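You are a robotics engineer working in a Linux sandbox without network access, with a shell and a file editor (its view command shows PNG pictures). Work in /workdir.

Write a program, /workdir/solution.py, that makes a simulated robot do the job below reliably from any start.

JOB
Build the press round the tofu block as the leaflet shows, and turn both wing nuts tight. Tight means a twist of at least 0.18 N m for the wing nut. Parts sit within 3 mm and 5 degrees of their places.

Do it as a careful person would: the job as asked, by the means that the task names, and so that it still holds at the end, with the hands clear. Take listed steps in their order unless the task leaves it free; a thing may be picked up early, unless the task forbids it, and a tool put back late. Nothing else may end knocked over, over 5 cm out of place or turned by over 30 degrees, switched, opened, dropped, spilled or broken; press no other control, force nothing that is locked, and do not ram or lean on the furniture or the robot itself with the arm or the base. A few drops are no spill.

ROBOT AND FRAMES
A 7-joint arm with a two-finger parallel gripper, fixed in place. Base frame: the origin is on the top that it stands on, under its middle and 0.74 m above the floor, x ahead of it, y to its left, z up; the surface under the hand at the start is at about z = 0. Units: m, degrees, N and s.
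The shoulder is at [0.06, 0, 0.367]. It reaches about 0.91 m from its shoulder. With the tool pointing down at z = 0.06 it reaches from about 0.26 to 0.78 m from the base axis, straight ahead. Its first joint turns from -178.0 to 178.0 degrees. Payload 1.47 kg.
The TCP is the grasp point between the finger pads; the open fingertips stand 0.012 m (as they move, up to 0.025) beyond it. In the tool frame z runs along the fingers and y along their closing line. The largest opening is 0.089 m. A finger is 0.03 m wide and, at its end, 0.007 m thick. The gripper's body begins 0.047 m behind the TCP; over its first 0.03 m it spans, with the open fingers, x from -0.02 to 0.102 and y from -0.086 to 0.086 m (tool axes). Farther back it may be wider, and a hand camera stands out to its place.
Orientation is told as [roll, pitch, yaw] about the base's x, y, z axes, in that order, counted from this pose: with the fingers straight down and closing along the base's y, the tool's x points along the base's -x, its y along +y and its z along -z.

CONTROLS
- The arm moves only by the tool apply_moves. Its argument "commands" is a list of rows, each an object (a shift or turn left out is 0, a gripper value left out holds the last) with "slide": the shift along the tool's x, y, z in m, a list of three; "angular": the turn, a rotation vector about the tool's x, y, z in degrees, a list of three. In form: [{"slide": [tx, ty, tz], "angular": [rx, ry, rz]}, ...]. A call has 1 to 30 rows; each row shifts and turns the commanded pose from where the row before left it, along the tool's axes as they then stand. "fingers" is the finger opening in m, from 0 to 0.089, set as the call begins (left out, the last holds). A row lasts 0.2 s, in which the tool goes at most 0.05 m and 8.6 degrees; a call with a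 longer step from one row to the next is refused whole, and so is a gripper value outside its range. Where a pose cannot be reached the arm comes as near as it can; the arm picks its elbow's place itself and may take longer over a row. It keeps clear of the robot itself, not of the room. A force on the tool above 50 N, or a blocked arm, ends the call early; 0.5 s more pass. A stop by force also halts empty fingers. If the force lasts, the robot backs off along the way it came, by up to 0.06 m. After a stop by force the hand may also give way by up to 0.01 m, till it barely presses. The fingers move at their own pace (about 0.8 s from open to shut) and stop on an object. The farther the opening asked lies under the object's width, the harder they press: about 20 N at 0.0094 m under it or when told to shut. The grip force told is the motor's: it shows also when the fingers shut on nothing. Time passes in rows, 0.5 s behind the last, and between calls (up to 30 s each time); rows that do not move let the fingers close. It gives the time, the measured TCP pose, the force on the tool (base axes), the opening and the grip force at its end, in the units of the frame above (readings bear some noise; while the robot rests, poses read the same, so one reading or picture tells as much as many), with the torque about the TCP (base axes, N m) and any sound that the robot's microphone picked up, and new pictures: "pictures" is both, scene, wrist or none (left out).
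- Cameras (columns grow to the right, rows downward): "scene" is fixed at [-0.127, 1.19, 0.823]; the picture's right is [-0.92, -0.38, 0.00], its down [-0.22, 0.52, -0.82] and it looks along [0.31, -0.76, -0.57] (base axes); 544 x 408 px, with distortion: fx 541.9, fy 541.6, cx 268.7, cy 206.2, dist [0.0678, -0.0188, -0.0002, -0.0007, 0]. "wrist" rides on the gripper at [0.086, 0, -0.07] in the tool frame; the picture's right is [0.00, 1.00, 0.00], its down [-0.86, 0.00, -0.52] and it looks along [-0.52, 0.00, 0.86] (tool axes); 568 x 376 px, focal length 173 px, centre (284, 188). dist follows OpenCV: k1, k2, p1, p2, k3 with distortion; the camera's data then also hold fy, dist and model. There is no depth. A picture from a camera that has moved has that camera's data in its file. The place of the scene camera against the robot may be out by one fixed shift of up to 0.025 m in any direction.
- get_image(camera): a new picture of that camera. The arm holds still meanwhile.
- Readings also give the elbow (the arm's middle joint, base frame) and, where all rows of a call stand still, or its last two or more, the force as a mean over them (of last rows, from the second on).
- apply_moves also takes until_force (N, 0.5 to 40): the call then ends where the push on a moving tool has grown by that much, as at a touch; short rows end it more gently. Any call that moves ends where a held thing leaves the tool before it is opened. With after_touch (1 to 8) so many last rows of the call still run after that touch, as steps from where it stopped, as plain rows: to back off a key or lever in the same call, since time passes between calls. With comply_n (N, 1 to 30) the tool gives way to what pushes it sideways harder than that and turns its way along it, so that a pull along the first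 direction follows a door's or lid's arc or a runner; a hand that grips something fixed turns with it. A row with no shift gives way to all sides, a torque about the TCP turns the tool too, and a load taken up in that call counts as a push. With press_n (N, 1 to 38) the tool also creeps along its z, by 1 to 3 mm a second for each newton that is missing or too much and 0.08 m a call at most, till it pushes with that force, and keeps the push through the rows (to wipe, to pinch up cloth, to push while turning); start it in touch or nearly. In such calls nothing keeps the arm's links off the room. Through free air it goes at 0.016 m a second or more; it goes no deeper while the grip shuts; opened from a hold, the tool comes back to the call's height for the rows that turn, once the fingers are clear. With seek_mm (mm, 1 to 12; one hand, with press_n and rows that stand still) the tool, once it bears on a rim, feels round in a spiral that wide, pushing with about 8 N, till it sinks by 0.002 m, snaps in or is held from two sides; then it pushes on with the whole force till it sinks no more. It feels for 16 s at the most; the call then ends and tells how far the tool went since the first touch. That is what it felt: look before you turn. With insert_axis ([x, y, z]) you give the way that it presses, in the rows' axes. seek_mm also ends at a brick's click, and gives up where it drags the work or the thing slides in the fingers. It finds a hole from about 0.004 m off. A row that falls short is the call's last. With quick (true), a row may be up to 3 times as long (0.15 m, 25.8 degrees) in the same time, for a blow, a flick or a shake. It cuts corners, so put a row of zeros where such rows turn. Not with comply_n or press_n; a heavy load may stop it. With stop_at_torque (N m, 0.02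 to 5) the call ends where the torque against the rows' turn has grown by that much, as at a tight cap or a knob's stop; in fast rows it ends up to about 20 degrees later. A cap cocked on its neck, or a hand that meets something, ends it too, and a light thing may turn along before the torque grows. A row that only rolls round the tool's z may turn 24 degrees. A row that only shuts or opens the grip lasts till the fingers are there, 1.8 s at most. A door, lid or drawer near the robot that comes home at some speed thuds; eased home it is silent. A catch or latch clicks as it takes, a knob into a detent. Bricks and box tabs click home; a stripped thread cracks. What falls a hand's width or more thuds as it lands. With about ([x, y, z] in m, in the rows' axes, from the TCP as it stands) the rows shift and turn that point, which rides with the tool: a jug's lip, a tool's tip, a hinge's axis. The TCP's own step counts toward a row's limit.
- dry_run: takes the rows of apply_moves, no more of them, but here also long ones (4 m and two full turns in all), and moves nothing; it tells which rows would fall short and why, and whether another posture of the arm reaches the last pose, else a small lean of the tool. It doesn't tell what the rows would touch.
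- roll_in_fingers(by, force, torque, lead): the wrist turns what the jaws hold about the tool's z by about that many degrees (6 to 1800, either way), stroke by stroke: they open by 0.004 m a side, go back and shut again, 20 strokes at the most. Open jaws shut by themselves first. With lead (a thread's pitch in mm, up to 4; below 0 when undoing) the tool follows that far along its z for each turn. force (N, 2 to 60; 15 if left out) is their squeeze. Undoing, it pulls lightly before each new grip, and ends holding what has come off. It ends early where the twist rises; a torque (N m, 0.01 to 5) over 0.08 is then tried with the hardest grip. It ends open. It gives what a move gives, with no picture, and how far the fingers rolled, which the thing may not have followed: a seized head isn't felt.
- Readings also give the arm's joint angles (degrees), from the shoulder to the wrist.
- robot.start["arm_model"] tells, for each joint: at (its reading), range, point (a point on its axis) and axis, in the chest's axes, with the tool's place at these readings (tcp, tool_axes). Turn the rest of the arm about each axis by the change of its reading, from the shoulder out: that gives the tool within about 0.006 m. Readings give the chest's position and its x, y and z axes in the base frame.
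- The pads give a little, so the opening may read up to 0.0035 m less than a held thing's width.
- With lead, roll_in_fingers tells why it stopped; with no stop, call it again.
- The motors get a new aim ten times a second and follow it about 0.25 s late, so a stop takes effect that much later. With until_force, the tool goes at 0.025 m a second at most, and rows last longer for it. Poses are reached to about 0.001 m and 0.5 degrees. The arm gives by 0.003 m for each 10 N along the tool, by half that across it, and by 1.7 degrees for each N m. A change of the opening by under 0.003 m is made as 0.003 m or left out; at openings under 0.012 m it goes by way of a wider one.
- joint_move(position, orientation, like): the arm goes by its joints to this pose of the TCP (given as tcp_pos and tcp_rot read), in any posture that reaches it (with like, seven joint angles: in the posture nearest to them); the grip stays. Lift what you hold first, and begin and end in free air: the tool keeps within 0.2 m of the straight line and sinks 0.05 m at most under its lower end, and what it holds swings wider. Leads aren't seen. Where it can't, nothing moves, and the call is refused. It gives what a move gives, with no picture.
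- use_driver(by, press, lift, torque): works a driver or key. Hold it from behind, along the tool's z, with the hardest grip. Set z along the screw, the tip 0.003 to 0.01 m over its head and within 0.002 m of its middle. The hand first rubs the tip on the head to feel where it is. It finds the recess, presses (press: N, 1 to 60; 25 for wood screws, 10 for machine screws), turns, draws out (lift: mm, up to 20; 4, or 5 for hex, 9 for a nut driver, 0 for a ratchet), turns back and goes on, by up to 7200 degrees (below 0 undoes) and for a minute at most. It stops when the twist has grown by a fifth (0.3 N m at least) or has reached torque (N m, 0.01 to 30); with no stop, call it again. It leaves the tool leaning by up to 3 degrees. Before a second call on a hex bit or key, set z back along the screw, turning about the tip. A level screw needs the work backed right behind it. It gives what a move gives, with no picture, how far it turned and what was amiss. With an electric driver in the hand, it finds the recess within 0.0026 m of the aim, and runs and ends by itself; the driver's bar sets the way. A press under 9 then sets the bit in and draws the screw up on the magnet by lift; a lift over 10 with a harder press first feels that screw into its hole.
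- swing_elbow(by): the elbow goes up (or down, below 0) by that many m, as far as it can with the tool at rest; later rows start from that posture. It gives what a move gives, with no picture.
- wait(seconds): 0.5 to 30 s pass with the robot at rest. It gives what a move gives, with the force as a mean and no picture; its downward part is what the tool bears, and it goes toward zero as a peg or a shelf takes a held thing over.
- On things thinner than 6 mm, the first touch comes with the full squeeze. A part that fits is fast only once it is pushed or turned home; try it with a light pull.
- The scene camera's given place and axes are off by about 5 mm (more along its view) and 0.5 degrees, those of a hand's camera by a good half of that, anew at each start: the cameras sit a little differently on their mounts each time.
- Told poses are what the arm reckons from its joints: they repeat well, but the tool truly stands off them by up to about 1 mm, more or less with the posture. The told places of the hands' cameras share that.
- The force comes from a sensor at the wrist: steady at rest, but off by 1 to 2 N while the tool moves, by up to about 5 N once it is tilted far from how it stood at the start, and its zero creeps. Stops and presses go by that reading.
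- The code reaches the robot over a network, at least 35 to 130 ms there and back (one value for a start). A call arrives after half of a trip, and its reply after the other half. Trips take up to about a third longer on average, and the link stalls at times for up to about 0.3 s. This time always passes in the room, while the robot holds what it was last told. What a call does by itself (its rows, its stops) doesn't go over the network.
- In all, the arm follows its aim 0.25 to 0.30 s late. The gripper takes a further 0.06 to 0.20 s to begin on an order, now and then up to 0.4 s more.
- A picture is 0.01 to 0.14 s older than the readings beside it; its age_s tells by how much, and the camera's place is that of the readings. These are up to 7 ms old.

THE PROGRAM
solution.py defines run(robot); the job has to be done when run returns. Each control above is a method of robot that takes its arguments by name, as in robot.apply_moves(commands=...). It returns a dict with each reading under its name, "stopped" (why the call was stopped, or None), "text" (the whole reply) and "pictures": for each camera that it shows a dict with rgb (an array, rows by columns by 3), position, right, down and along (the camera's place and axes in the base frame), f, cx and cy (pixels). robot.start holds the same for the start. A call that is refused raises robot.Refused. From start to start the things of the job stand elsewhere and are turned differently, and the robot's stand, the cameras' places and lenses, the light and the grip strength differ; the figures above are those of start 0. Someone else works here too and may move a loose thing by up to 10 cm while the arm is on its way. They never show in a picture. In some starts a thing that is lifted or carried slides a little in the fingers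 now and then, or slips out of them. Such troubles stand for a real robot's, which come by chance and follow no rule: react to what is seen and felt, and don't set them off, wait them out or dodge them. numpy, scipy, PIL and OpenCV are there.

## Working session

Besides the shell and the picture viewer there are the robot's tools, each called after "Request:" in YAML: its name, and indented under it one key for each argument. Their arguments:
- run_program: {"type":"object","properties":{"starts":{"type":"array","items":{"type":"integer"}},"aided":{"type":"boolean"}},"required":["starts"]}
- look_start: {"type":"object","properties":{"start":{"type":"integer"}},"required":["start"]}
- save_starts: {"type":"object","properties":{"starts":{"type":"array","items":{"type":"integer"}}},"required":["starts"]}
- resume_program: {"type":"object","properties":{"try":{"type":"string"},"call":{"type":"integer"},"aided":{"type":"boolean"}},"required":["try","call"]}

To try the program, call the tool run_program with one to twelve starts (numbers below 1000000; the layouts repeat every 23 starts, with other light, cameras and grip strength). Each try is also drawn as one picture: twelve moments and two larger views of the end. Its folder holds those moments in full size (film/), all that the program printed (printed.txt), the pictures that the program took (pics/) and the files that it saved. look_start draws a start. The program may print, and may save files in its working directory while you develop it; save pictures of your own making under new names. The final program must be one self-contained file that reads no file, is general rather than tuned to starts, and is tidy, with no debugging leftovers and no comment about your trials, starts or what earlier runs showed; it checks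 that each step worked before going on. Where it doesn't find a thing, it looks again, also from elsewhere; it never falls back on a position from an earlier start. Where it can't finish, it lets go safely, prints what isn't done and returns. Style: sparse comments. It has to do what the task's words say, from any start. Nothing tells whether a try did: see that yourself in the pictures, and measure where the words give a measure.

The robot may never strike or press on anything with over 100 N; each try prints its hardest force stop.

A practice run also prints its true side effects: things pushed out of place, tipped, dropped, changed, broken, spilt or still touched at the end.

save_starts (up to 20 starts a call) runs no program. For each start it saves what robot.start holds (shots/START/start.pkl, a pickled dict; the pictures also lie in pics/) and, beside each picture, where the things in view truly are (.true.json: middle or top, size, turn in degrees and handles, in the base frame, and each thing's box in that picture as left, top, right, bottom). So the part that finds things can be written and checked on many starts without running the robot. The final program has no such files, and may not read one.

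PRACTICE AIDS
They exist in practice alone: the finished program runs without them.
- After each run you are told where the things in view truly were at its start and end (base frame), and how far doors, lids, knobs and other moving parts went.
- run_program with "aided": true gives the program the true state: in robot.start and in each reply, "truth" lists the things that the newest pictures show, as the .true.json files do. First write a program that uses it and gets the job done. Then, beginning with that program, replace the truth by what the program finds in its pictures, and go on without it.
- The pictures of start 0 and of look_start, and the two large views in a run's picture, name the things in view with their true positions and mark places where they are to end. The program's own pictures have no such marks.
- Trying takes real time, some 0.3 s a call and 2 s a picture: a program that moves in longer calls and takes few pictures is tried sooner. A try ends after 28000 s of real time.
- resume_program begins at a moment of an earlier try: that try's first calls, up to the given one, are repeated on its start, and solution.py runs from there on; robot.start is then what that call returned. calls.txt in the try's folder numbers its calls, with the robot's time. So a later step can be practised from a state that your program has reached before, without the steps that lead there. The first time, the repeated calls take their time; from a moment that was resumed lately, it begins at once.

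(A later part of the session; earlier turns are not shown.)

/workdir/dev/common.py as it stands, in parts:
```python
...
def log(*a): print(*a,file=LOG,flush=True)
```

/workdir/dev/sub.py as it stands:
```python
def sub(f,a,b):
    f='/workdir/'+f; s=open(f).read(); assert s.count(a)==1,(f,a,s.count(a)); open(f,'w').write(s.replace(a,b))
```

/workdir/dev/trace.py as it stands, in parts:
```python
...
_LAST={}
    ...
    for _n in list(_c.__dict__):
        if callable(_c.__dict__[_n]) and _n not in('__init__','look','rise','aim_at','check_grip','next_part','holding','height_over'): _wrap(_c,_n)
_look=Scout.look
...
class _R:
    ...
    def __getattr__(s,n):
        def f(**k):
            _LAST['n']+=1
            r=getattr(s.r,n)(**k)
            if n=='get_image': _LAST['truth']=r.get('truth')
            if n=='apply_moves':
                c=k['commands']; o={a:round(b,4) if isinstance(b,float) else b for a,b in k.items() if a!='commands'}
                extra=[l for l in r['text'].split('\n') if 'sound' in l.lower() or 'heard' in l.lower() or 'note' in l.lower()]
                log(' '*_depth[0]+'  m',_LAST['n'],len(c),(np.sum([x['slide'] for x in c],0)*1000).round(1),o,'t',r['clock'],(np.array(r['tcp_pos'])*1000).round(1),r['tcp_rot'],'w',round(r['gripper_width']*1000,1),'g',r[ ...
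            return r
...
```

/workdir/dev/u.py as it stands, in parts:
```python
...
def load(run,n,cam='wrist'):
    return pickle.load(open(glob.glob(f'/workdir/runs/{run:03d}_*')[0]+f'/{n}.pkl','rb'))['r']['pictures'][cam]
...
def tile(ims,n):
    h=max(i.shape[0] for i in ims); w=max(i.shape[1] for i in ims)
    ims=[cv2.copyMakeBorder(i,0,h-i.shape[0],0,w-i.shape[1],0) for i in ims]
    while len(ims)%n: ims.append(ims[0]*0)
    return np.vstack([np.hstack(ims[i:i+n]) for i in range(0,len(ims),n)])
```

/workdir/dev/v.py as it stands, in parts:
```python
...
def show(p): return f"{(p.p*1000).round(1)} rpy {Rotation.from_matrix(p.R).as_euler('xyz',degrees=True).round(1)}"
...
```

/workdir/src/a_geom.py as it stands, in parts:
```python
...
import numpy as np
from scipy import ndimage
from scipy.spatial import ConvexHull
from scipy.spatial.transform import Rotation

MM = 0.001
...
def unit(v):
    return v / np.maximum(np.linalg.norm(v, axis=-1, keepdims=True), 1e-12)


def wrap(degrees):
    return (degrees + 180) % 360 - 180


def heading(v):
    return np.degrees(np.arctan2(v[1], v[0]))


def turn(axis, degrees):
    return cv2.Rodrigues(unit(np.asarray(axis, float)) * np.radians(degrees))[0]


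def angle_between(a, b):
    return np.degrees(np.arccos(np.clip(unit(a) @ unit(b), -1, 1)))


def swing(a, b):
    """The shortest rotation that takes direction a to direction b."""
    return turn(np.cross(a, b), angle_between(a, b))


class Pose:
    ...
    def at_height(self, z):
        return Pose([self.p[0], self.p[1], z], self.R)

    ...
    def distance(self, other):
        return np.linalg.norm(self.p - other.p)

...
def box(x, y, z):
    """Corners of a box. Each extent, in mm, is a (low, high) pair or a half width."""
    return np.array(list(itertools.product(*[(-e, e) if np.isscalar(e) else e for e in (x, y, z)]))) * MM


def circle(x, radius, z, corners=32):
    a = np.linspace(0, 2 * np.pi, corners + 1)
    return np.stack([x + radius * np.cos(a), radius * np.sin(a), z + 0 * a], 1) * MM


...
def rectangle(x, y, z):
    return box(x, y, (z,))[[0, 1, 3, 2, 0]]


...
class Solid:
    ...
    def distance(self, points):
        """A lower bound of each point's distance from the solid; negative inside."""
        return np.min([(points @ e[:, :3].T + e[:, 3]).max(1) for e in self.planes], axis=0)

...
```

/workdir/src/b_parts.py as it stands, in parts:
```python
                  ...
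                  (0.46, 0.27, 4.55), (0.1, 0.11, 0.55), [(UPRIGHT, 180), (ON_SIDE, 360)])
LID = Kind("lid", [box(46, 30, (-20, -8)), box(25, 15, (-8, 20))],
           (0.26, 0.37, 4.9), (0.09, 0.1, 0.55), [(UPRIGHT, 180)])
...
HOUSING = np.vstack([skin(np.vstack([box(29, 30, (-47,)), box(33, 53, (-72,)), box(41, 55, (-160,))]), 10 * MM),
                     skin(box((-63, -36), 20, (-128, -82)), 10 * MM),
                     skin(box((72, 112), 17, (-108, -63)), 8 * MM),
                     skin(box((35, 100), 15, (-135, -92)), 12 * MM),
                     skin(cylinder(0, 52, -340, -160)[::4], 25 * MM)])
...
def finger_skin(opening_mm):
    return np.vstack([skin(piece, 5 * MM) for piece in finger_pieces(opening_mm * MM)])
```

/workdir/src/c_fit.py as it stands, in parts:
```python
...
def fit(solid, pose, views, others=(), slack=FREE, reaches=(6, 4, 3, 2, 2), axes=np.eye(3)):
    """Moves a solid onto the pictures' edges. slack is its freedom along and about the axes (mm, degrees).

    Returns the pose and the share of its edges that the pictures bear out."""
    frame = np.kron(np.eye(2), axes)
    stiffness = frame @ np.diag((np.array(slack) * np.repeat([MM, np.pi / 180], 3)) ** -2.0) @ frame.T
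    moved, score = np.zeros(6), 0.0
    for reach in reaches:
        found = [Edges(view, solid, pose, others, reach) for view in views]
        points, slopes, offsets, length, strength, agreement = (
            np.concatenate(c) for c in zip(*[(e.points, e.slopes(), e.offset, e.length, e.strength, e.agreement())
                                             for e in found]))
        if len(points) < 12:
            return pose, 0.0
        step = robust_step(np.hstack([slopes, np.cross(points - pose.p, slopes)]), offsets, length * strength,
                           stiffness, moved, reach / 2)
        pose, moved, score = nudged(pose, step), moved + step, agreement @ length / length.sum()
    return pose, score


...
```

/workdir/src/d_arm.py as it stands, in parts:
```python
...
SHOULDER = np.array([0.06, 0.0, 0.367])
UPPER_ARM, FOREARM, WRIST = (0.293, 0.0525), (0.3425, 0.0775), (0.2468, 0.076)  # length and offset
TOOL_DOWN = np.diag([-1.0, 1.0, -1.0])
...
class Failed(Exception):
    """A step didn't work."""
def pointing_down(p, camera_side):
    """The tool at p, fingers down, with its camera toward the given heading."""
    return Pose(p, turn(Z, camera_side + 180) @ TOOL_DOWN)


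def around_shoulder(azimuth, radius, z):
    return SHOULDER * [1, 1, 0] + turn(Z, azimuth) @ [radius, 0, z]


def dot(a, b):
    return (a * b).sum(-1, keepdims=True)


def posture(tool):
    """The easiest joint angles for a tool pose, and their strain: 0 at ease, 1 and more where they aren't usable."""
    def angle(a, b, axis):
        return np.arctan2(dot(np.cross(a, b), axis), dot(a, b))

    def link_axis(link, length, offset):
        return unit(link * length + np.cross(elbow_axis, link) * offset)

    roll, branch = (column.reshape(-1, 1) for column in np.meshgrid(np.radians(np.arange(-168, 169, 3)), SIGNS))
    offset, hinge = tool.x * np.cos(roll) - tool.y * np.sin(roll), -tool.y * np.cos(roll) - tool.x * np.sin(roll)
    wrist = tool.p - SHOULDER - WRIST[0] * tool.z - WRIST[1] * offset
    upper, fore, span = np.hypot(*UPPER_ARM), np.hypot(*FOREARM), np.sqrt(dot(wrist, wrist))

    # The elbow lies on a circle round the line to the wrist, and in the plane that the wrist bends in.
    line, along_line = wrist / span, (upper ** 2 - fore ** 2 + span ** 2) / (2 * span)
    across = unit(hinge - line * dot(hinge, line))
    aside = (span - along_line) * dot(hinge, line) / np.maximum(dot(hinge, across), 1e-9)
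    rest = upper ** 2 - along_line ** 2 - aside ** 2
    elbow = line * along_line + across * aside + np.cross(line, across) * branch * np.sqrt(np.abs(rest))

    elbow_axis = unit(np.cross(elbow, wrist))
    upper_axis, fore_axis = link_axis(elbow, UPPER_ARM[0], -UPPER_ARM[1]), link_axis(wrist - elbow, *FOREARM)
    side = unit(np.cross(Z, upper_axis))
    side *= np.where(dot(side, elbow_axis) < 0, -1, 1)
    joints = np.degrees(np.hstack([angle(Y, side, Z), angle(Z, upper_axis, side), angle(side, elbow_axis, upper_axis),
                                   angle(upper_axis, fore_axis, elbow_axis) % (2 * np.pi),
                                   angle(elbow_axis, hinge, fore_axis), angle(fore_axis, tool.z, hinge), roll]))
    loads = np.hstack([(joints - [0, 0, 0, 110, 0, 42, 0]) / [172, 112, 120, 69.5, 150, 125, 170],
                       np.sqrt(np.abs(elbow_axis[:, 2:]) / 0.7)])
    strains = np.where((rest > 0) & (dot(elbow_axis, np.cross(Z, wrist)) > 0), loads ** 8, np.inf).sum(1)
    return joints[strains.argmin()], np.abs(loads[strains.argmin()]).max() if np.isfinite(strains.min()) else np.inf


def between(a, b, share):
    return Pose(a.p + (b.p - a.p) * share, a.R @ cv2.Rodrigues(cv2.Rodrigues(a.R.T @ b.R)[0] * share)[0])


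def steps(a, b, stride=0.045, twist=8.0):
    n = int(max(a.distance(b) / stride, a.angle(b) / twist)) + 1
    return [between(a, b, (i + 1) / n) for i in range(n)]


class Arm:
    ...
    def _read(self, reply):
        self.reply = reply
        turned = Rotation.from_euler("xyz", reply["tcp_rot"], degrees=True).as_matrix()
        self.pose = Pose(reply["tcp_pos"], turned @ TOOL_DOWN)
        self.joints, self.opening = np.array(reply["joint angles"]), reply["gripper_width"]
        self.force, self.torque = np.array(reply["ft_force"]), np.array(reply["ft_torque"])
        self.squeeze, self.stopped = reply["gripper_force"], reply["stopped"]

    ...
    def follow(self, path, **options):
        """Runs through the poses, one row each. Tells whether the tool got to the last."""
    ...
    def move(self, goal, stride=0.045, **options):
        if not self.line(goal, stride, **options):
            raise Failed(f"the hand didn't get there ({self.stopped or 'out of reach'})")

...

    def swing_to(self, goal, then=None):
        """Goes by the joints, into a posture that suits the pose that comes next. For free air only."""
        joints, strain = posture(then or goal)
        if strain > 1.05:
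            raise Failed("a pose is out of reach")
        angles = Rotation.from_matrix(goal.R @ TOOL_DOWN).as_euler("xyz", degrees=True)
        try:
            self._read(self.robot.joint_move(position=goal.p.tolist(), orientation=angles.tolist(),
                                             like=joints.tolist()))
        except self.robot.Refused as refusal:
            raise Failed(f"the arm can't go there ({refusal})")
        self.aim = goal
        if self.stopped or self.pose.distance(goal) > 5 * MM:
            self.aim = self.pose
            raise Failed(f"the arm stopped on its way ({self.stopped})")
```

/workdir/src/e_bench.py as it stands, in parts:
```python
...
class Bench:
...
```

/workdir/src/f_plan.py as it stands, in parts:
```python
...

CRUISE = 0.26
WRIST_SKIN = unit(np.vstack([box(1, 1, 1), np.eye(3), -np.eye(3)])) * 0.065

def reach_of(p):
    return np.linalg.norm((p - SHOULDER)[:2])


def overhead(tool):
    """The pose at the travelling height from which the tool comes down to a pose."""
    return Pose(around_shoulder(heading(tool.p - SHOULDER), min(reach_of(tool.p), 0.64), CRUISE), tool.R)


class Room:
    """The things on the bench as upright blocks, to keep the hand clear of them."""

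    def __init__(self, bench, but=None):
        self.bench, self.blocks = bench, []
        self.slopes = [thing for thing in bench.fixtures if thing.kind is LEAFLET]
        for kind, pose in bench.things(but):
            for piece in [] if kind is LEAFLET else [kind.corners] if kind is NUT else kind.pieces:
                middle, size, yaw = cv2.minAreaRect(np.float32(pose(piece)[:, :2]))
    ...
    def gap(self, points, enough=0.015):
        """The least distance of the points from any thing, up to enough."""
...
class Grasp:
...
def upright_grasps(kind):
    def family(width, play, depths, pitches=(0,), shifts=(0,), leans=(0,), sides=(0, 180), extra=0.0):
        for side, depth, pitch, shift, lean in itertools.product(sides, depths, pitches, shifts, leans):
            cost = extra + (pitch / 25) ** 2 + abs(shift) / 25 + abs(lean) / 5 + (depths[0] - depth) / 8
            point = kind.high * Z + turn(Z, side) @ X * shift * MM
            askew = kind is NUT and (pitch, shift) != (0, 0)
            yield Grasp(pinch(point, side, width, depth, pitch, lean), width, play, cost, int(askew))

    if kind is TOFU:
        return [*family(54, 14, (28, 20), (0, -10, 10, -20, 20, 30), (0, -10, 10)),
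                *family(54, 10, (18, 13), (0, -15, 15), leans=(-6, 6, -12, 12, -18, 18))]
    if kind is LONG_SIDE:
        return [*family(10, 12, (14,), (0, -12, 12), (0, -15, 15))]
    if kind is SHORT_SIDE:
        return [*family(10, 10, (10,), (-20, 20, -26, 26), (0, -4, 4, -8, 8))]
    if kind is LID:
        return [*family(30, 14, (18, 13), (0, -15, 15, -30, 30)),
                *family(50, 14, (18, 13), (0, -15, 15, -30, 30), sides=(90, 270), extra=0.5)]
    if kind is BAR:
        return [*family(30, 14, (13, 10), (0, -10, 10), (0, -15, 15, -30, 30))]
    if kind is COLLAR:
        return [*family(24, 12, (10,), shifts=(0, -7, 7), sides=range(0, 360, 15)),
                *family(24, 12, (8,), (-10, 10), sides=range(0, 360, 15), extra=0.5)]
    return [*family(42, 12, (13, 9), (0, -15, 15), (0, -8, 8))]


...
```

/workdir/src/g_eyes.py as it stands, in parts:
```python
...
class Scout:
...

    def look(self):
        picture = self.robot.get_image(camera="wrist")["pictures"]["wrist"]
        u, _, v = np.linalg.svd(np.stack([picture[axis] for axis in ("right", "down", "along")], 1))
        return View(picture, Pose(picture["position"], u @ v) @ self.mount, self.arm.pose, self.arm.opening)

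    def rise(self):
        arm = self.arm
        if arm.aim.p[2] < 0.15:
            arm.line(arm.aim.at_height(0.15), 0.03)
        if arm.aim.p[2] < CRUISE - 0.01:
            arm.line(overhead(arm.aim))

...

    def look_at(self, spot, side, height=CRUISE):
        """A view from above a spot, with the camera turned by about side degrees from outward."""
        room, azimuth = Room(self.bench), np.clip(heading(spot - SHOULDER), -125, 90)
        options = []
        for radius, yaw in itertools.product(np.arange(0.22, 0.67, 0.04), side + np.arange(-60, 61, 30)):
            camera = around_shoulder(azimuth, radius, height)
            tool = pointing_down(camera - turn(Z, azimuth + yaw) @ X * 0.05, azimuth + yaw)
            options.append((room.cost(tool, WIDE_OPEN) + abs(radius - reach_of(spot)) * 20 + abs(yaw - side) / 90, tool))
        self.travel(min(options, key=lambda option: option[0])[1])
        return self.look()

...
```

View /workdir/tmp/n.png

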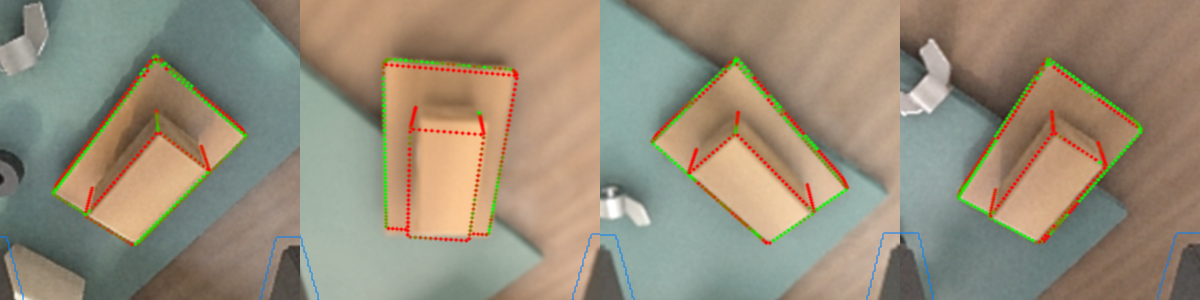

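```bash
cd /workdir/dev && export OMP_NUM_THREADS=1 OPENBLAS_NUM_THREADS=1 && python3 - <<'E'
from sub import sub
sub('src/b_parts.py',"box(25, 15, (-8, 20))","box(27.3, 12.7, (-8, 19.7))")
f='src/f_plan.py'
sub(f,"family(30, 14, (18, 13), (0, -15","family(26, 14, (18, 13), (0, -15")
sub(f,"family(50, 14, (18, 13)","family(56, 14, (18, 13)")
sub('src/c_fit.py',"    for reach in reaches:\n        found =","    for reach in reaches if views else ():\n        found =")
f='src/d_arm.py'
sub(f,'''def posture(tool):
    """The easiest joint angles for a tool pose, and their strain: 0 at ease, 1 and more where they aren't usable."""
''','''def tool_at(joints):
    links = [0 * X, 0 * X, 0 * X, (UPPER_ARM[1], 0, UPPER_ARM[0]), (-FOREARM[1], 0, FOREARM[0]), 0 * X,
             (-WRIST[1], 0, WRIST[0])]
    pose = Pose(SHOULDER)
    for link, axis, angle in zip(links, itertools.cycle((Z, Y)), joints):
        pose = pose @ Pose(link, turn(axis, angle))
    return pose @ Pose(R=turn(Z, 180))


def postures(tool):
    """The elbow-up joint angles that reach a tool pose, and each one's loads: 0 at ease, 1 at a limit."""
''')
sub(f,"np.arange(-168, 169, 3)","np.arange(-168, 169, 2)")
sub(f,'''    strains = np.where((rest > 0) & (dot(elbow_axis, np.cross(Z, wrist)) > 0), loads ** 8, np.inf).sum(1)
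    return joints[strains.argmin()], np.abs(loads[strains.argmin()]).max() if np.isfinite(strains.min()) else np.inf
''','''    usable = np.hstack([rest > 0, dot(elbow_axis, np.cross(Z, wrist)) > 0, np.abs(loads[:, :7]) < 1]).all(1)
    return joints[usable], np.abs(loads[usable])


def posture(tool):
    """The easiest joint angles for a tool pose, and their greatest load."""
    joints, loads = postures(tool)
    if not len(joints):
        return None, np.inf
    easiest = (loads ** 8).sum(1).argmin()
    return joints[easiest], loads[easiest].max()


def smoothest_postures(start, path):
    """The cost and the joint angles of the smoothest way through the poses."""
    costs, ways = np.zeros(1), start[None, None]
    for tool in path:
        joints, loads = postures(tool)
        if not len(joints):
            return np.inf, None
        total = costs + cdist(joints, ways[:, -1], "sqeuclidean", w=[1, 1, 1, 1, 1, 1, 0.2]) / 100
        costs = total.min(1) + (loads ** 8).sum(1) * 3 + loads[:, -1] ** 4
        ways = np.hstack([ways[total.argmin(1)], joints[:, None]])
    return costs.min(), ways[costs.argmin()]


def arc(start, goal, spin, middle_radius, count=24):
    """Poses on a way round the shoulder. The tool turns by spin degrees more than it has to."""
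    def coordinates(tool):
        azimuth = heading(tool.p - SHOULDER)
        side = wrap(heading(swing(tool.z, -Z) @ tool.x) - azimuth)
        return np.array([azimuth, reach_of(tool.p), tool.p[2], side, *turn(Z, -azimuth) @ tool.z])

    rows = np.linspace(coordinates(start), coordinates(goal) + spin * np.eye(7)[3], count + 1)
    if middle_radius:
        rows[:, 1] += (middle_radius - rows[:, 1].mean()) * np.sin(np.linspace(0, np.pi, count + 1))
    return [Pose(around_shoulder(azimuth, radius, z),
                 turn(Z, azimuth) @ swing(-Z, np.array(down)) @ pointing_down(0 * X, side).R)
            for azimuth, radius, z, side, *down in rows]


def legs(path, joints):
    """Cuts a way into the longest legs on which moving by the joints keeps the tool near it."""
    def keeps_near(a, b):
        passed = [(tool_at(q), tool) for q, tool in zip(np.linspace(joints[a], joints[b], b - a + 1), path[a:])]
        return all(tool.distance(planned) < 0.04 and tool.p[2] > planned.p[2] - 0.012
                   and angle_between(tool.z, planned.z) < 8 for tool, planned in passed[1:-1])

    first, last = 0, len(path) - 1
    while first < last:
        first = next(end for end in range(last, first, -1) if keeps_near(first, end))
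        yield path[first], joints[first]
''')
sub(f,'''def dot(a''','''def reach_of(p):
    return np.linalg.norm((p - SHOULDER)[:2])


def dot(a''')
sub('src/f_plan.py','''def reach_of(p):
    return np.linalg.norm((p - SHOULDER)[:2])


''','')
sub('src/a_geom.py',"from scipy import ndimage\nfrom scipy.spatial import ConvexHull\n","from scipy.spatial import ConvexHull\nfrom scipy.spatial.distance import cdist\n")
E
cat > t19.py <<'E'
from v import *
import time
print(show(tool_at([54.2, -18.7, 7.2, 140.2, 2.6, 58.3, -120.4])), show(Pose([0.2325, 0.3215, 0.3012],TOOL_DOWN)))
A=pointing_down([0.28,0.3,0.2],74); q=posture(A)[0]; print(q,show(tool_at(q)),show(A))
for G in [pointing_down([0.21,-0.12,0.055],180),pointing_down([0.21,-0.12,0.055],0),pointing_down([0.22,0.09,0.04],175),pointing_down([0.215,0,0.04],90),pointing_down([0.113,-0.218,0.04],0),pointing_down([0.3,0.58,0.08],90)]:
    print(show(G),posture(G)[0].round())
    for spin in 0,-360,360:
        for mr in None,0.3:
            t=time.time(); path=arc(A,G.at_height(0.2),spin,mr); c,J=smoothest_postures(q,path[1:]+[between(path[-1],G,s) for s in (.33,.66,1)])
            if c<500: print('  ',spin,mr,round(c),np.abs(np.diff(J,axis=0)).max().round(),J[24].round(),J[-1].round(),len(list(legs(path,J))),round(time.time()-t,2))
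E
python3 t19.py
```

```text
[232.4 321.9 301. ] rpy [ 180.     0.1 -179.9] [232.5 321.5 301.2] rpy [180.   0. 180.]
[ 35.4309  -6.6248  18.3173 147.2371   2.5781  39.0976 -22.    ] [281.9 298.5 200. ] rpy [179.6   0.2  73.6] [280. 300. 200.] rpy [180.   0.  74.]
[ 210. -120.   55.] rpy [180.   0. 180.] [-83.  29.  58. 160. 122. -22.  26.]
   0 None 433 115.0 [-85. -80.  54. 177.  52.  82. 108.] [-80.  27.  55. 159. 126. -20.  22.] 2 0.03
   0 0.3 430 115.0 [-85. -80.  54. 177.  52.  82. 108.] [-80.  27.  55. 159. 126. -20.  22.] 2 0.03
[ 210. -120.   55.] rpy [180.   0.  -0.] [   5.   29.  -57.  160. -124.  -22.   78.]
   0 None 412 111.0 [  7. -79. -53. 177. -51.  81.  -6.] [   3.   28.  -55.  159. -126.  -20.   80.] 2 0.03
   0 0.3 409 111.0 [  7. -79. -53. 177. -51.  81.  -6.] [   3.   28.  -55.  159. -126.  -20.   80.] 2 0.04
[220.  90.  40.] rpy [180.   0. 175.] [  64.   29.  -49.  162. -117.  -18.  -38.]
[215.   0.  40.] rpy [180.   0.  90.] [  24.   23.  -44.  168. -115.  -12.    8.]
[ 113. -218.   40.] rpy [180.   0.  -0.] [ -39.   33.  -49.  152. -124.  -22.   44.]
   0 None 49 23.0 [-69. -42.  -9. 174.  -7.  48. -72.] [-77.  15.   0. 174.  -1.  -9. -76.] 1 0.02
   0 0.3 48 23.0 [-69. -42.  -9. 174.  -7.  48. -72.] [-77.  15.   0. 174.  -1.  -9. -76.] 1 0.02
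   -360 None 311 336.0 [-76. -42.  -1. 174.  -1.  48. -76.] [-77.  15.   0. 174.  -1.  -9. -76.] 1 0.02
   -360 0.3 311 336.0 [-76. -42.  -1. 174.  -1.  48. -76.] [-77.  15.   0. 174.  -1.  -9. -76.] 1 0.02
   360 None 307 336.0 [-76. -42.  -1. 174.  -1.  48. -76.] [-77.  15.   0. 174.  -1.  -9. -76.] 1 0.02
   360 0.3 307 336.0 [-76. -42.  -1. 174.  -1.  48. -76.] [-77.  15.   0. 174.  -1.  -9. -76.] 1 0.02
[300. 580.  80.] rpy [180.   0.  90.] [ 67.  49.   1.  86.  -1.  44. -22.]
   0 None 34 27.0 [ 51.  40.  23.  85. -15.  59. -16.] [ 55.  51.  17.  86. -15.  46. -16.] 1 0.02
   0 0.3 18 12.0 [ 66.  38.   2.  85.  -1.  57. -22.] [ 67.  49.   1.  86.  -1.  44. -22.] 3 0.06
   -360 None 282 336.0 [ 56.  39.  16.  85. -11.  58. -18.] [ 59.  50.  12.  86. -10.  45. -18.] 1 0.02
   -360 0.3 286 334.0 [ 51.  40.  23.  85. -15.  59. -16.] [ 55.  51.  17.  86. -15.  46. -16.] 3 0.06
   360 None 287 336.0 [ 66.  38.   2.  85.  -1.  57. -22.] [ 67.  49.   1.  86.  -1.  44. -22.] 1 0.02
   360 0.3 284 336.0 [ 51.  40.  23.  85. -15.  59. -16.] [ 55.  51.  17.  86. -15.  46. -16.] 3 0.06
```

```bash
cd /workdir/dev && export OMP_NUM_THREADS=1 OPENBLAS_NUM_THREADS=1 && python3 - <<'E'
from sub import sub
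f='src/d_arm.py'
sub(f,'''    # The elbow lies on a circle round the line to the wrist, and in the plane that the wrist bends in.
    line, along_line = wrist / span, (upper ** 2 - fore ** 2 + span ** 2) / (2 * span)
    across = unit(hinge - line * dot(hinge, line))
    aside = (span - along_line) * dot(hinge, line) / np.maximum(dot(hinge, across), 1e-9)
    rest = upper ** 2 - along_line ** 2 - aside ** 2
    elbow = line * along_line + across * aside + np.cross(line, across) * branch * np.sqrt(np.abs(rest))
''','''    # The elbow lies on a circle round the line to the wrist, where the forearm is square to the wrist's hinge.
    line, along_line = wrist / span, (upper ** 2 - fore ** 2 + span ** 2) / (2 * span)
    radius, across = np.sqrt(np.abs(upper ** 2 - along_line ** 2)), unit(hinge - line * dot(hinge, line))
    slant = np.arctan2(radius, span - along_line) + np.arctan2(FOREARM[1], FOREARM[0])
    aside = dot(hinge, line) / np.maximum(dot(hinge, across), 1e-9) / np.tan(slant)
    outward = across * aside + np.cross(line, across) * branch * np.sqrt(np.abs(1 - aside ** 2))
    elbow = line * along_line + outward * radius
''')
sub(f,'''    usable = np.hstack([rest > 0, dot(elbow_axis, np.cross(Z, wrist)) > 0, np.abs(loads[:, :7]) < 1]).all(1)
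''','''    elbow_up = dot(elbow_axis, np.cross(Z, wrist))[:, 0] > 0
    usable = elbow_up & (np.abs(np.hstack([aside, along_line / upper, loads[:, :7]])) < 1).all(1)
''')
sub(f,"[172, 112, 120, 69.5, 150, 125, 170]","[172, 112, 120, 69.5, 170, 125, 170]")
E
cat > t20.py <<'E'
from v import *
import matplotlib; matplotlib.use('Agg'); import matplotlib.pyplot as plt
E
python3 -c "import matplotlib" ; cat > t20.py <<'E'
from v import *
ims=[]
for z in 0.05,0.12,0.2,0.26:
  for r in 0.14,0.18,0.22,0.26,0.3,0.36,0.45:
    A=pointing_down(around_shoulder(0,r,z),1); J,L=postures(A); J2,L2=postures(pointing_down(A.p,179)); e=max([tool_at(q).distance(A) for q in J],default=0)
    im=np.full((200,200,3),255,np.uint8); cv2.rectangle(im,(0,0),(199,199),0)
    for q,l in zip(np.vstack([J,J2]),np.vstack([L,L2])):
        sw=np.degrees(np.arcsin(min(1,l[-1]**2*0.7)))*np.sign(q[1]*q[2])
        cv2.circle(im,(int(100+q[4]/1.8),int(100+sw)),1,(0,0,255) if q[5]<0 else (255,0,0),-1)
    cv2.putText(im,f'r{r} z{z} {e*1000:.1f}',(3,14),0,0.45,0); ims.append(im)
cv2.imwrite('/workdir/tmp/n.png',tile(ims,7))
E
python3 t20.py; python3 t19.py | tail -n +2
```

```text
[ 27.3836  -7.0145  26.6485 147.2057   4.9742  39.1758 -24.    ] [280. 300. 200.] rpy [180.   0.  74.] [280. 300. 200.] rpy [180.   0.  74.]
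[ 210. -120.   55.] rpy [180.   0. 180.] [-44.  15.  24. 163. 119.  -7.  40.]
   0 None 118 42.0 [-70. -65.  42. 177.  41.  67. 112.] [-64.  12.  44. 175.  63.  -9.  96.] 1 0.02
   0 0.3 114 42.0 [-70. -65.  42. 177.  41.  67. 112.] [-64.  12.  44. 175.  63.  -9.  96.] 2 0.03
   -360 None 370 332.0 [-70. -65.  42. 177.  41.  67. 112.] [-64.  12.  44. 175.  63.  -9.  96.] 1 0.02
   -360 0.3 369 334.0 [-70. -65.  42. 177.  41.  67. 112.] [-64.  12.  44. 175.  63.  -9.  96.] 2 0.02
   360 None 375 336.0 [-70. -65.  42. 177.  41.  67. 112.] [-64.  12.  44. 175.  63.  -9.  96.] 1 0.02
   360 0.3 372 336.0 [-70. -65.  42. 177.  41.  67. 112.] [-64.  12.  44. 175.  63.  -9.  96.] 2 0.02
[ 210. -120.   55.] rpy [180.   0.  -0.] [ -33.   15.  -24.  162. -120.   -7.   64.]
   0 None 111 41.0 [ -6. -66. -43. 177. -42.  68.  -8.] [-13.  12. -44. 176. -62.  -9.   6.] 2 0.03
   0 0.3 108 41.0 [ -6. -66. -43. 177. -42.  68.  -8.] [-13.  12. -44. 176. -62.  -9.   6.] 2 0.03
   -360 None 362 334.0 [ -6. -66. -43. 177. -42.  68.  -8.] [-13.  12. -44. 176. -62.  -9.   6.] 2 0.04
   -360 0.3 361 336.0 [ -6. -66. -43. 177. -42.  68.  -8.] [-13.  12. -44. 176. -62.  -9.   6.] 2 0.04
   360 None 365 336.0 [ -6. -66. -43. 177. -42.  68.  -8.] [-13.  12. -44. 176. -62.  -9.   6.] 2 0.04
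   360 0.3 364 336.0 [ -8. -64. -41. 177. -40.  66. -10.] [-13.  12. -44. 176. -62.  -9.   6.] 2 0.04
[220.  90.  40.] rpy [180.   0. 175.] [   5.   18.    4.  163. -123.    1.  -44.]
   0 None 217 57.0 [  72.  -80.  -53.  177.  -53.   82. -106.] [  64.   24.  -49.  176.  -57.  -21. -102.] 2 0.04
   0 0.3 214 57.0 [  72.  -80.  -53.  177.  -53.   82. -106.] [  64.   24.  -49.  176.  -57.  -21. -102.] 2 0.04
   -360 None 256 61.0 [-21. -91.  60. 175.  60.  93. 168.] [ -7.  25.  51. 175.  60. -22. 168.] 2 0.03
   -360 0.3 253 61.0 [-21. -91.  60. 175.  60.  93. 168.] [ -7.  25.  51. 175.  60. -22. 168.] 2 0.03
   360 None 469 334.0 [  72.  -80.  -53.  177.  -53.   82. -106.] [  64.   24.  -49.  176.  -57.  -21. -102.] 2 0.04
   360 0.3 467 334.0 [  72.  -80.  -53.  177.  -53.   82. -106.] [  64.   24.  -49.  176.  -57.  -21. -102.] 2 0.04
[215.   0.  40.] rpy [180.   0.  90.] [ -35.   17.   12.  167. -131.    5.   18.]
[ 113. -218.   40.] rpy [180.   0.  -0.] [ -73.   21.  -20.  158. -110.   -8.   18.]
   0 None 47 23.0 [-71. -42.  -7. 174.  -6.  48. -72.] [-74.  15.  -4. 174.  -6.  -9. -72.] 1 0.02
   0 0.3 47 23.0 [-71. -42.  -7. 174.  -6.  48. -72.] [-74.  15.  -4. 174.  -6.  -9. -72.] 1 0.02
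   -360 None 301 336.0 [-76. -42.  -1. 174.  -0.  48. -76.] [-76.  15.  -0. 174.  -0.  -9. -76.] 1 0.02
   -360 0.3 301 336.0 [-76. -42.  -1. 174.  -0.  48. -76.] [-76.  15.  -0. 174.  -0.  -9. -76.] 1 0.03
   360 None 301 336.0 [-74. -42.  -4. 174.  -3.  48. -74.] [-74.  15.  -4. 174.  -6.  -9. -72.] 1 0.02
   360 0.3 301 336.0 [-74. -42.  -4. 174.  -3.  48. -74.] [-74.  15.  -4. 174.  -6.  -9. -72.] 1 0.02
[300. 580.  80.] rpy [180.   0.  90.] [ 64.  50.   4.  86.  -4.  44. -20.]
   0 None 21 16.0 [ 53.  40.  20.  84. -15.  59. -14.] [ 57.  51.  13.  86. -15.  45. -14.] 1 0.02
   0 0.3 18 12.0 [ 67.  38.   1.  85.  -1.  57. -22.] [ 67.  49.   1.  86.  -1.  44. -22.] 3 0.06
   -360 None 267 336.0 [ 53.  40.  20.  84. -15.  59. -14.] [ 57.  51.  13.  86. -15.  45. -14.] 1 0.02
   -360 0.3 278 334.0 [ 56.  39.  15.  85. -11.  58. -16.] [ 59.  50.  10.  86. -11.  45. -16.] 3 0.06
   360 None 273 336.0 [ 63.  38.   6.  85.  -4.  58. -20.] [ 64.  50.   4.  86.  -4.  44. -20.] 1 0.02
   360 0.3 276 336.0 [ 56.  39.  15.  85. -11.  58. -16.] [ 59.  50.  10.  86. -11.  45. -16.] 3 0.06Traceback (most recent call last):
  File "<string>", line 1, in <module>
    import matplotlib
ModuleNotFoundError: No module named 'matplotlib'
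```

View /workdir/tmp/n.png

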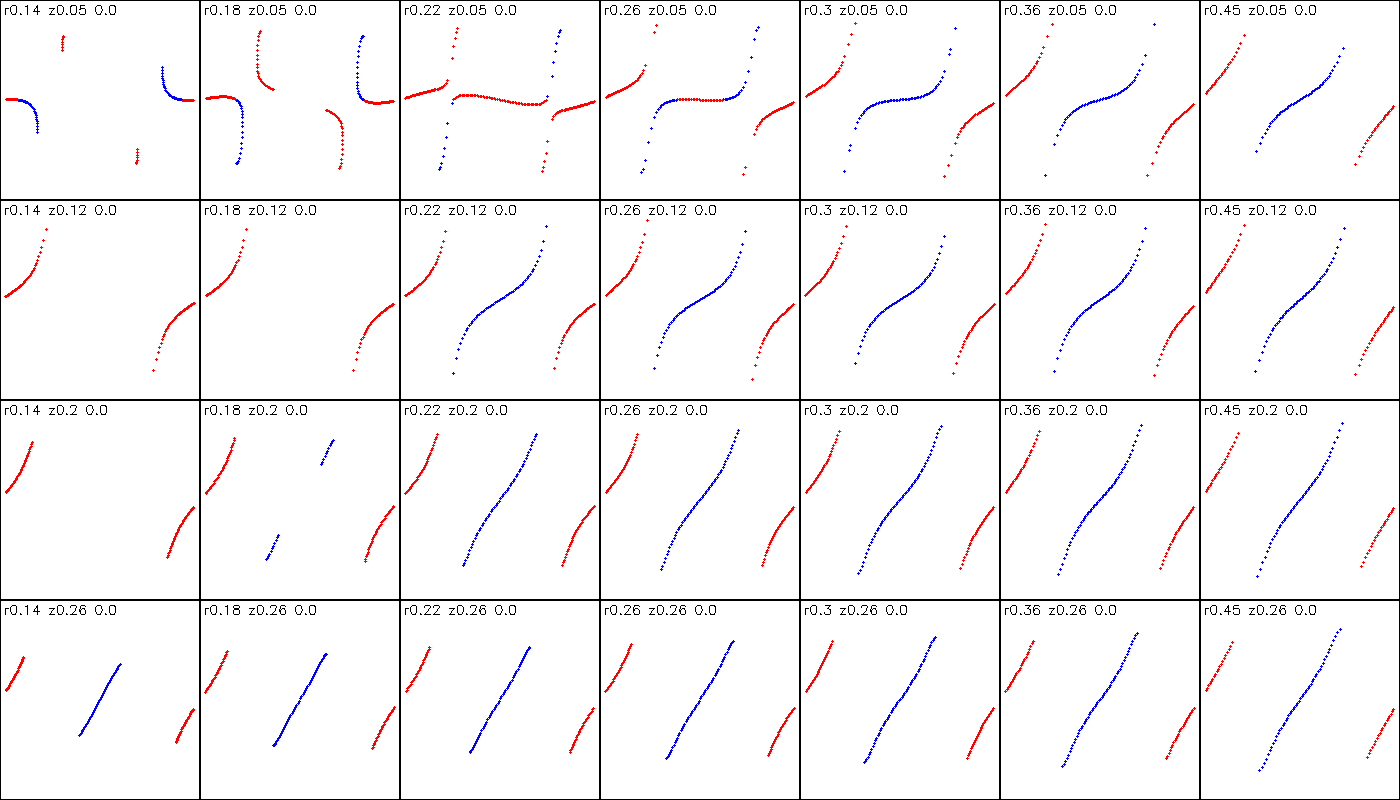

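```bash
cd /workdir/dev && export OMP_NUM_THREADS=1 OPENBLAS_NUM_THREADS=1 && cat >> sub.py <<'E'
def cut(f,a,b,new):
    "replace from marker a up to (not including) marker b"
    f='/workdir/'+f; s=open(f).read(); assert s.count(a)==1,(f,a,s.count(a)); i=s.index(a); j=s.index(b,i+1) if b else len(s); open(f,'w').write(s[:i]+new+s[j:])
E
python3 - <<'E'
from sub import *
f='src/d_arm.py'
cut(f,'def smoothest_postures','def between','''def posture_for(path, now, inertia):
    """The joint angles from which the tool can best go along a path. inertia favours those near the present ones."""
    costs, after = np.zeros(1), None
    for tool in path[::-1]:
        joints, loads = postures(tool)
        if not len(joints):
            raise Failed("a pose is out of reach")
        onward = 0 if after is None else (costs + cdist(joints, after, "sqeuclidean") / 150).min(1)
        costs, after = onward + (loads ** 8).sum(1) + loads[:, 2] ** 2 + loads[:, -1] ** 4, joints
    return after[np.argmin(costs / len(path) + inertia * (((after - now) / 180) ** 2).sum(1))]


def joint_routes(start, goal):
    """Ways between two postures, as lists of postures: the straight one, then ones that draw the arm in."""
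    def drawn_in(q, shoulder):
        return np.array([q[0], shoulder, q[2], 150, q[4], np.clip(q[5], shoulder - 30, 30 - shoulder), q[6]])

    yield [start, goal]
    for shoulder in -22, -35:
        yield [start, drawn_in((start + goal) / 2, shoulder), goal]
        yield [start, drawn_in(start, shoulder), drawn_in(goal, shoulder), goal]


''')
cut(f,'    def swing_to',None,'''    def swing_to(self, joints, splits=3):
        """Goes straight to a posture by the joints, in shorter legs where the robot refuses a long one."""
        goal = tool_at(joints)
        angles = Rotation.from_matrix(goal.R @ TOOL_DOWN).as_euler("xyz", degrees=True)
        try:
            self._read(self.robot.joint_move(position=goal.p.tolist(), orientation=angles.tolist(),
                                             like=joints.tolist()))
        except self.robot.Refused as refusal:
            if not splits:
                raise Failed(f"the arm can't go there ({refusal})") from None
            self.swing_to((self.joints + joints) / 2, splits - 1)
            return self.swing_to(joints, splits - 1)
        self.aim = goal
        if self.stopped or self.pose.distance(goal) > 5 * MM:
            self.aim = self.pose
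            raise Failed(f"the arm stopped on its way ({self.stopped})")
''')
f='src/f_plan.py'
cut(f,'def overhead','class Room','''def overhead(tool, z=CRUISE):
    """The pose at the travelling height from which the tool comes down to a pose."""
    return Pose(around_shoulder(heading(tool.p - SHOULDER), min(reach_of(tool.p), 0.66), max(z, tool.p[2])), tool.R)


''')
sub(f,"CRUISE = 0.26","CRUISE = 0.21")
f='src/g_eyes.py'
cut(f,'    def rise','    def look_at','''    def outline(self):
        """Points all over the hand, in the tool's frame."""
        return np.vstack([finger_skin(round(self.arm.opening / MM)), HOUSING])[::3]

    def aloft(self, tool):
        return overhead(tool, 0.185 - (self.outline() @ tool.R[2]).min())

    def rise(self):
        arm, top = self.arm, self.aloft(self.arm.aim)
        if arm.aim.p[2] < top.p[2] - 0.01:
            clear = arm.aim.at_height(max(arm.aim.p[2], top.p[2] - 0.08))
            arm.follow(steps(arm.aim, clear, 0.02) + steps(clear, top, 0.02))

    def travel(self, goal, *then, inertia=0.3):
        """Goes to a pose over the top of everything, in a posture that also suits the poses that come next."""
        arm, above, room, outline = self.arm, self.aloft(goal), self.room(), self.outline()

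        def risk(route):
            tools = [tool_at(q) for a, b in zip(route, route[1:]) for q in np.linspace(a, b, 14)[1:-1]]
            tight = max(0.012 - room.gap(tool(outline), 0.012) for tool in tools)
            wide = max(min(tool.p[2] - 0.33, reach_of(tool.p) - 0.5) for tool in tools)
            low = min(arm.aim.p[2], above.p[2]) - 0.02 - min(tool.p[2] for tool in tools)
            return 10 * tight + max(wide, 0) + max(low, 0)

        self.rise()
        stations = [above, goal, *then]
        path = [above] + [tool for a, b in zip(stations, stations[1:]) for tool in steps(a, b, 0.06, 50)]
        routes = joint_routes(arm.joints, posture_for(path, arm.joints, inertia))
        route = next(routes)
        for joints in (min([route, *routes], key=risk) if risk(route) else route)[1:]:
            arm.swing_to(joints)
        if goal.distance(above) > MM:
            arm.move(goal, 0.025)

''')
sub(f,"    def look(self):",'''    def room(self):
        return Room(self.bench or Bench(Pose(-X)))

    def look(self):''')
sub(f,"height=CRUISE","height=0.25")
sub(f,"room, azimuth = Room(self.bench),","room, azimuth = self.room(),")
sub('dev/trace.py',"            if n=='apply_moves':","""            if n=='joint_move': log(' '*_depth[0]+'  j',_LAST['n'],'t',r['clock'],(np.array(r['tcp_pos'])*1000).round(),np.round(k['like']),np.round(np.subtract(r['joint angles'],k['like'])),'w',round(r['gripper_width']*1000,1),'g',r['gripper_force'],(r['stopped'] or '')[:60],*[l for l in r['text'].split('\\n') if 'heard' in l])
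            if n=='apply_moves':""")
sub('dev/trace.py',"            r=getattr(s.r,n)(**k)\n","            try: r=getattr(s.r,n)(**k)\n            except s.Refused as e: _LAST['n']-=1; log('   refused',n,e,np.round(k.get('like',0))); raise\n")
sub('dev/trace.py',"'look','rise',","'look','rise','room','outline','aloft',")
E
```

```text
(no output)
```

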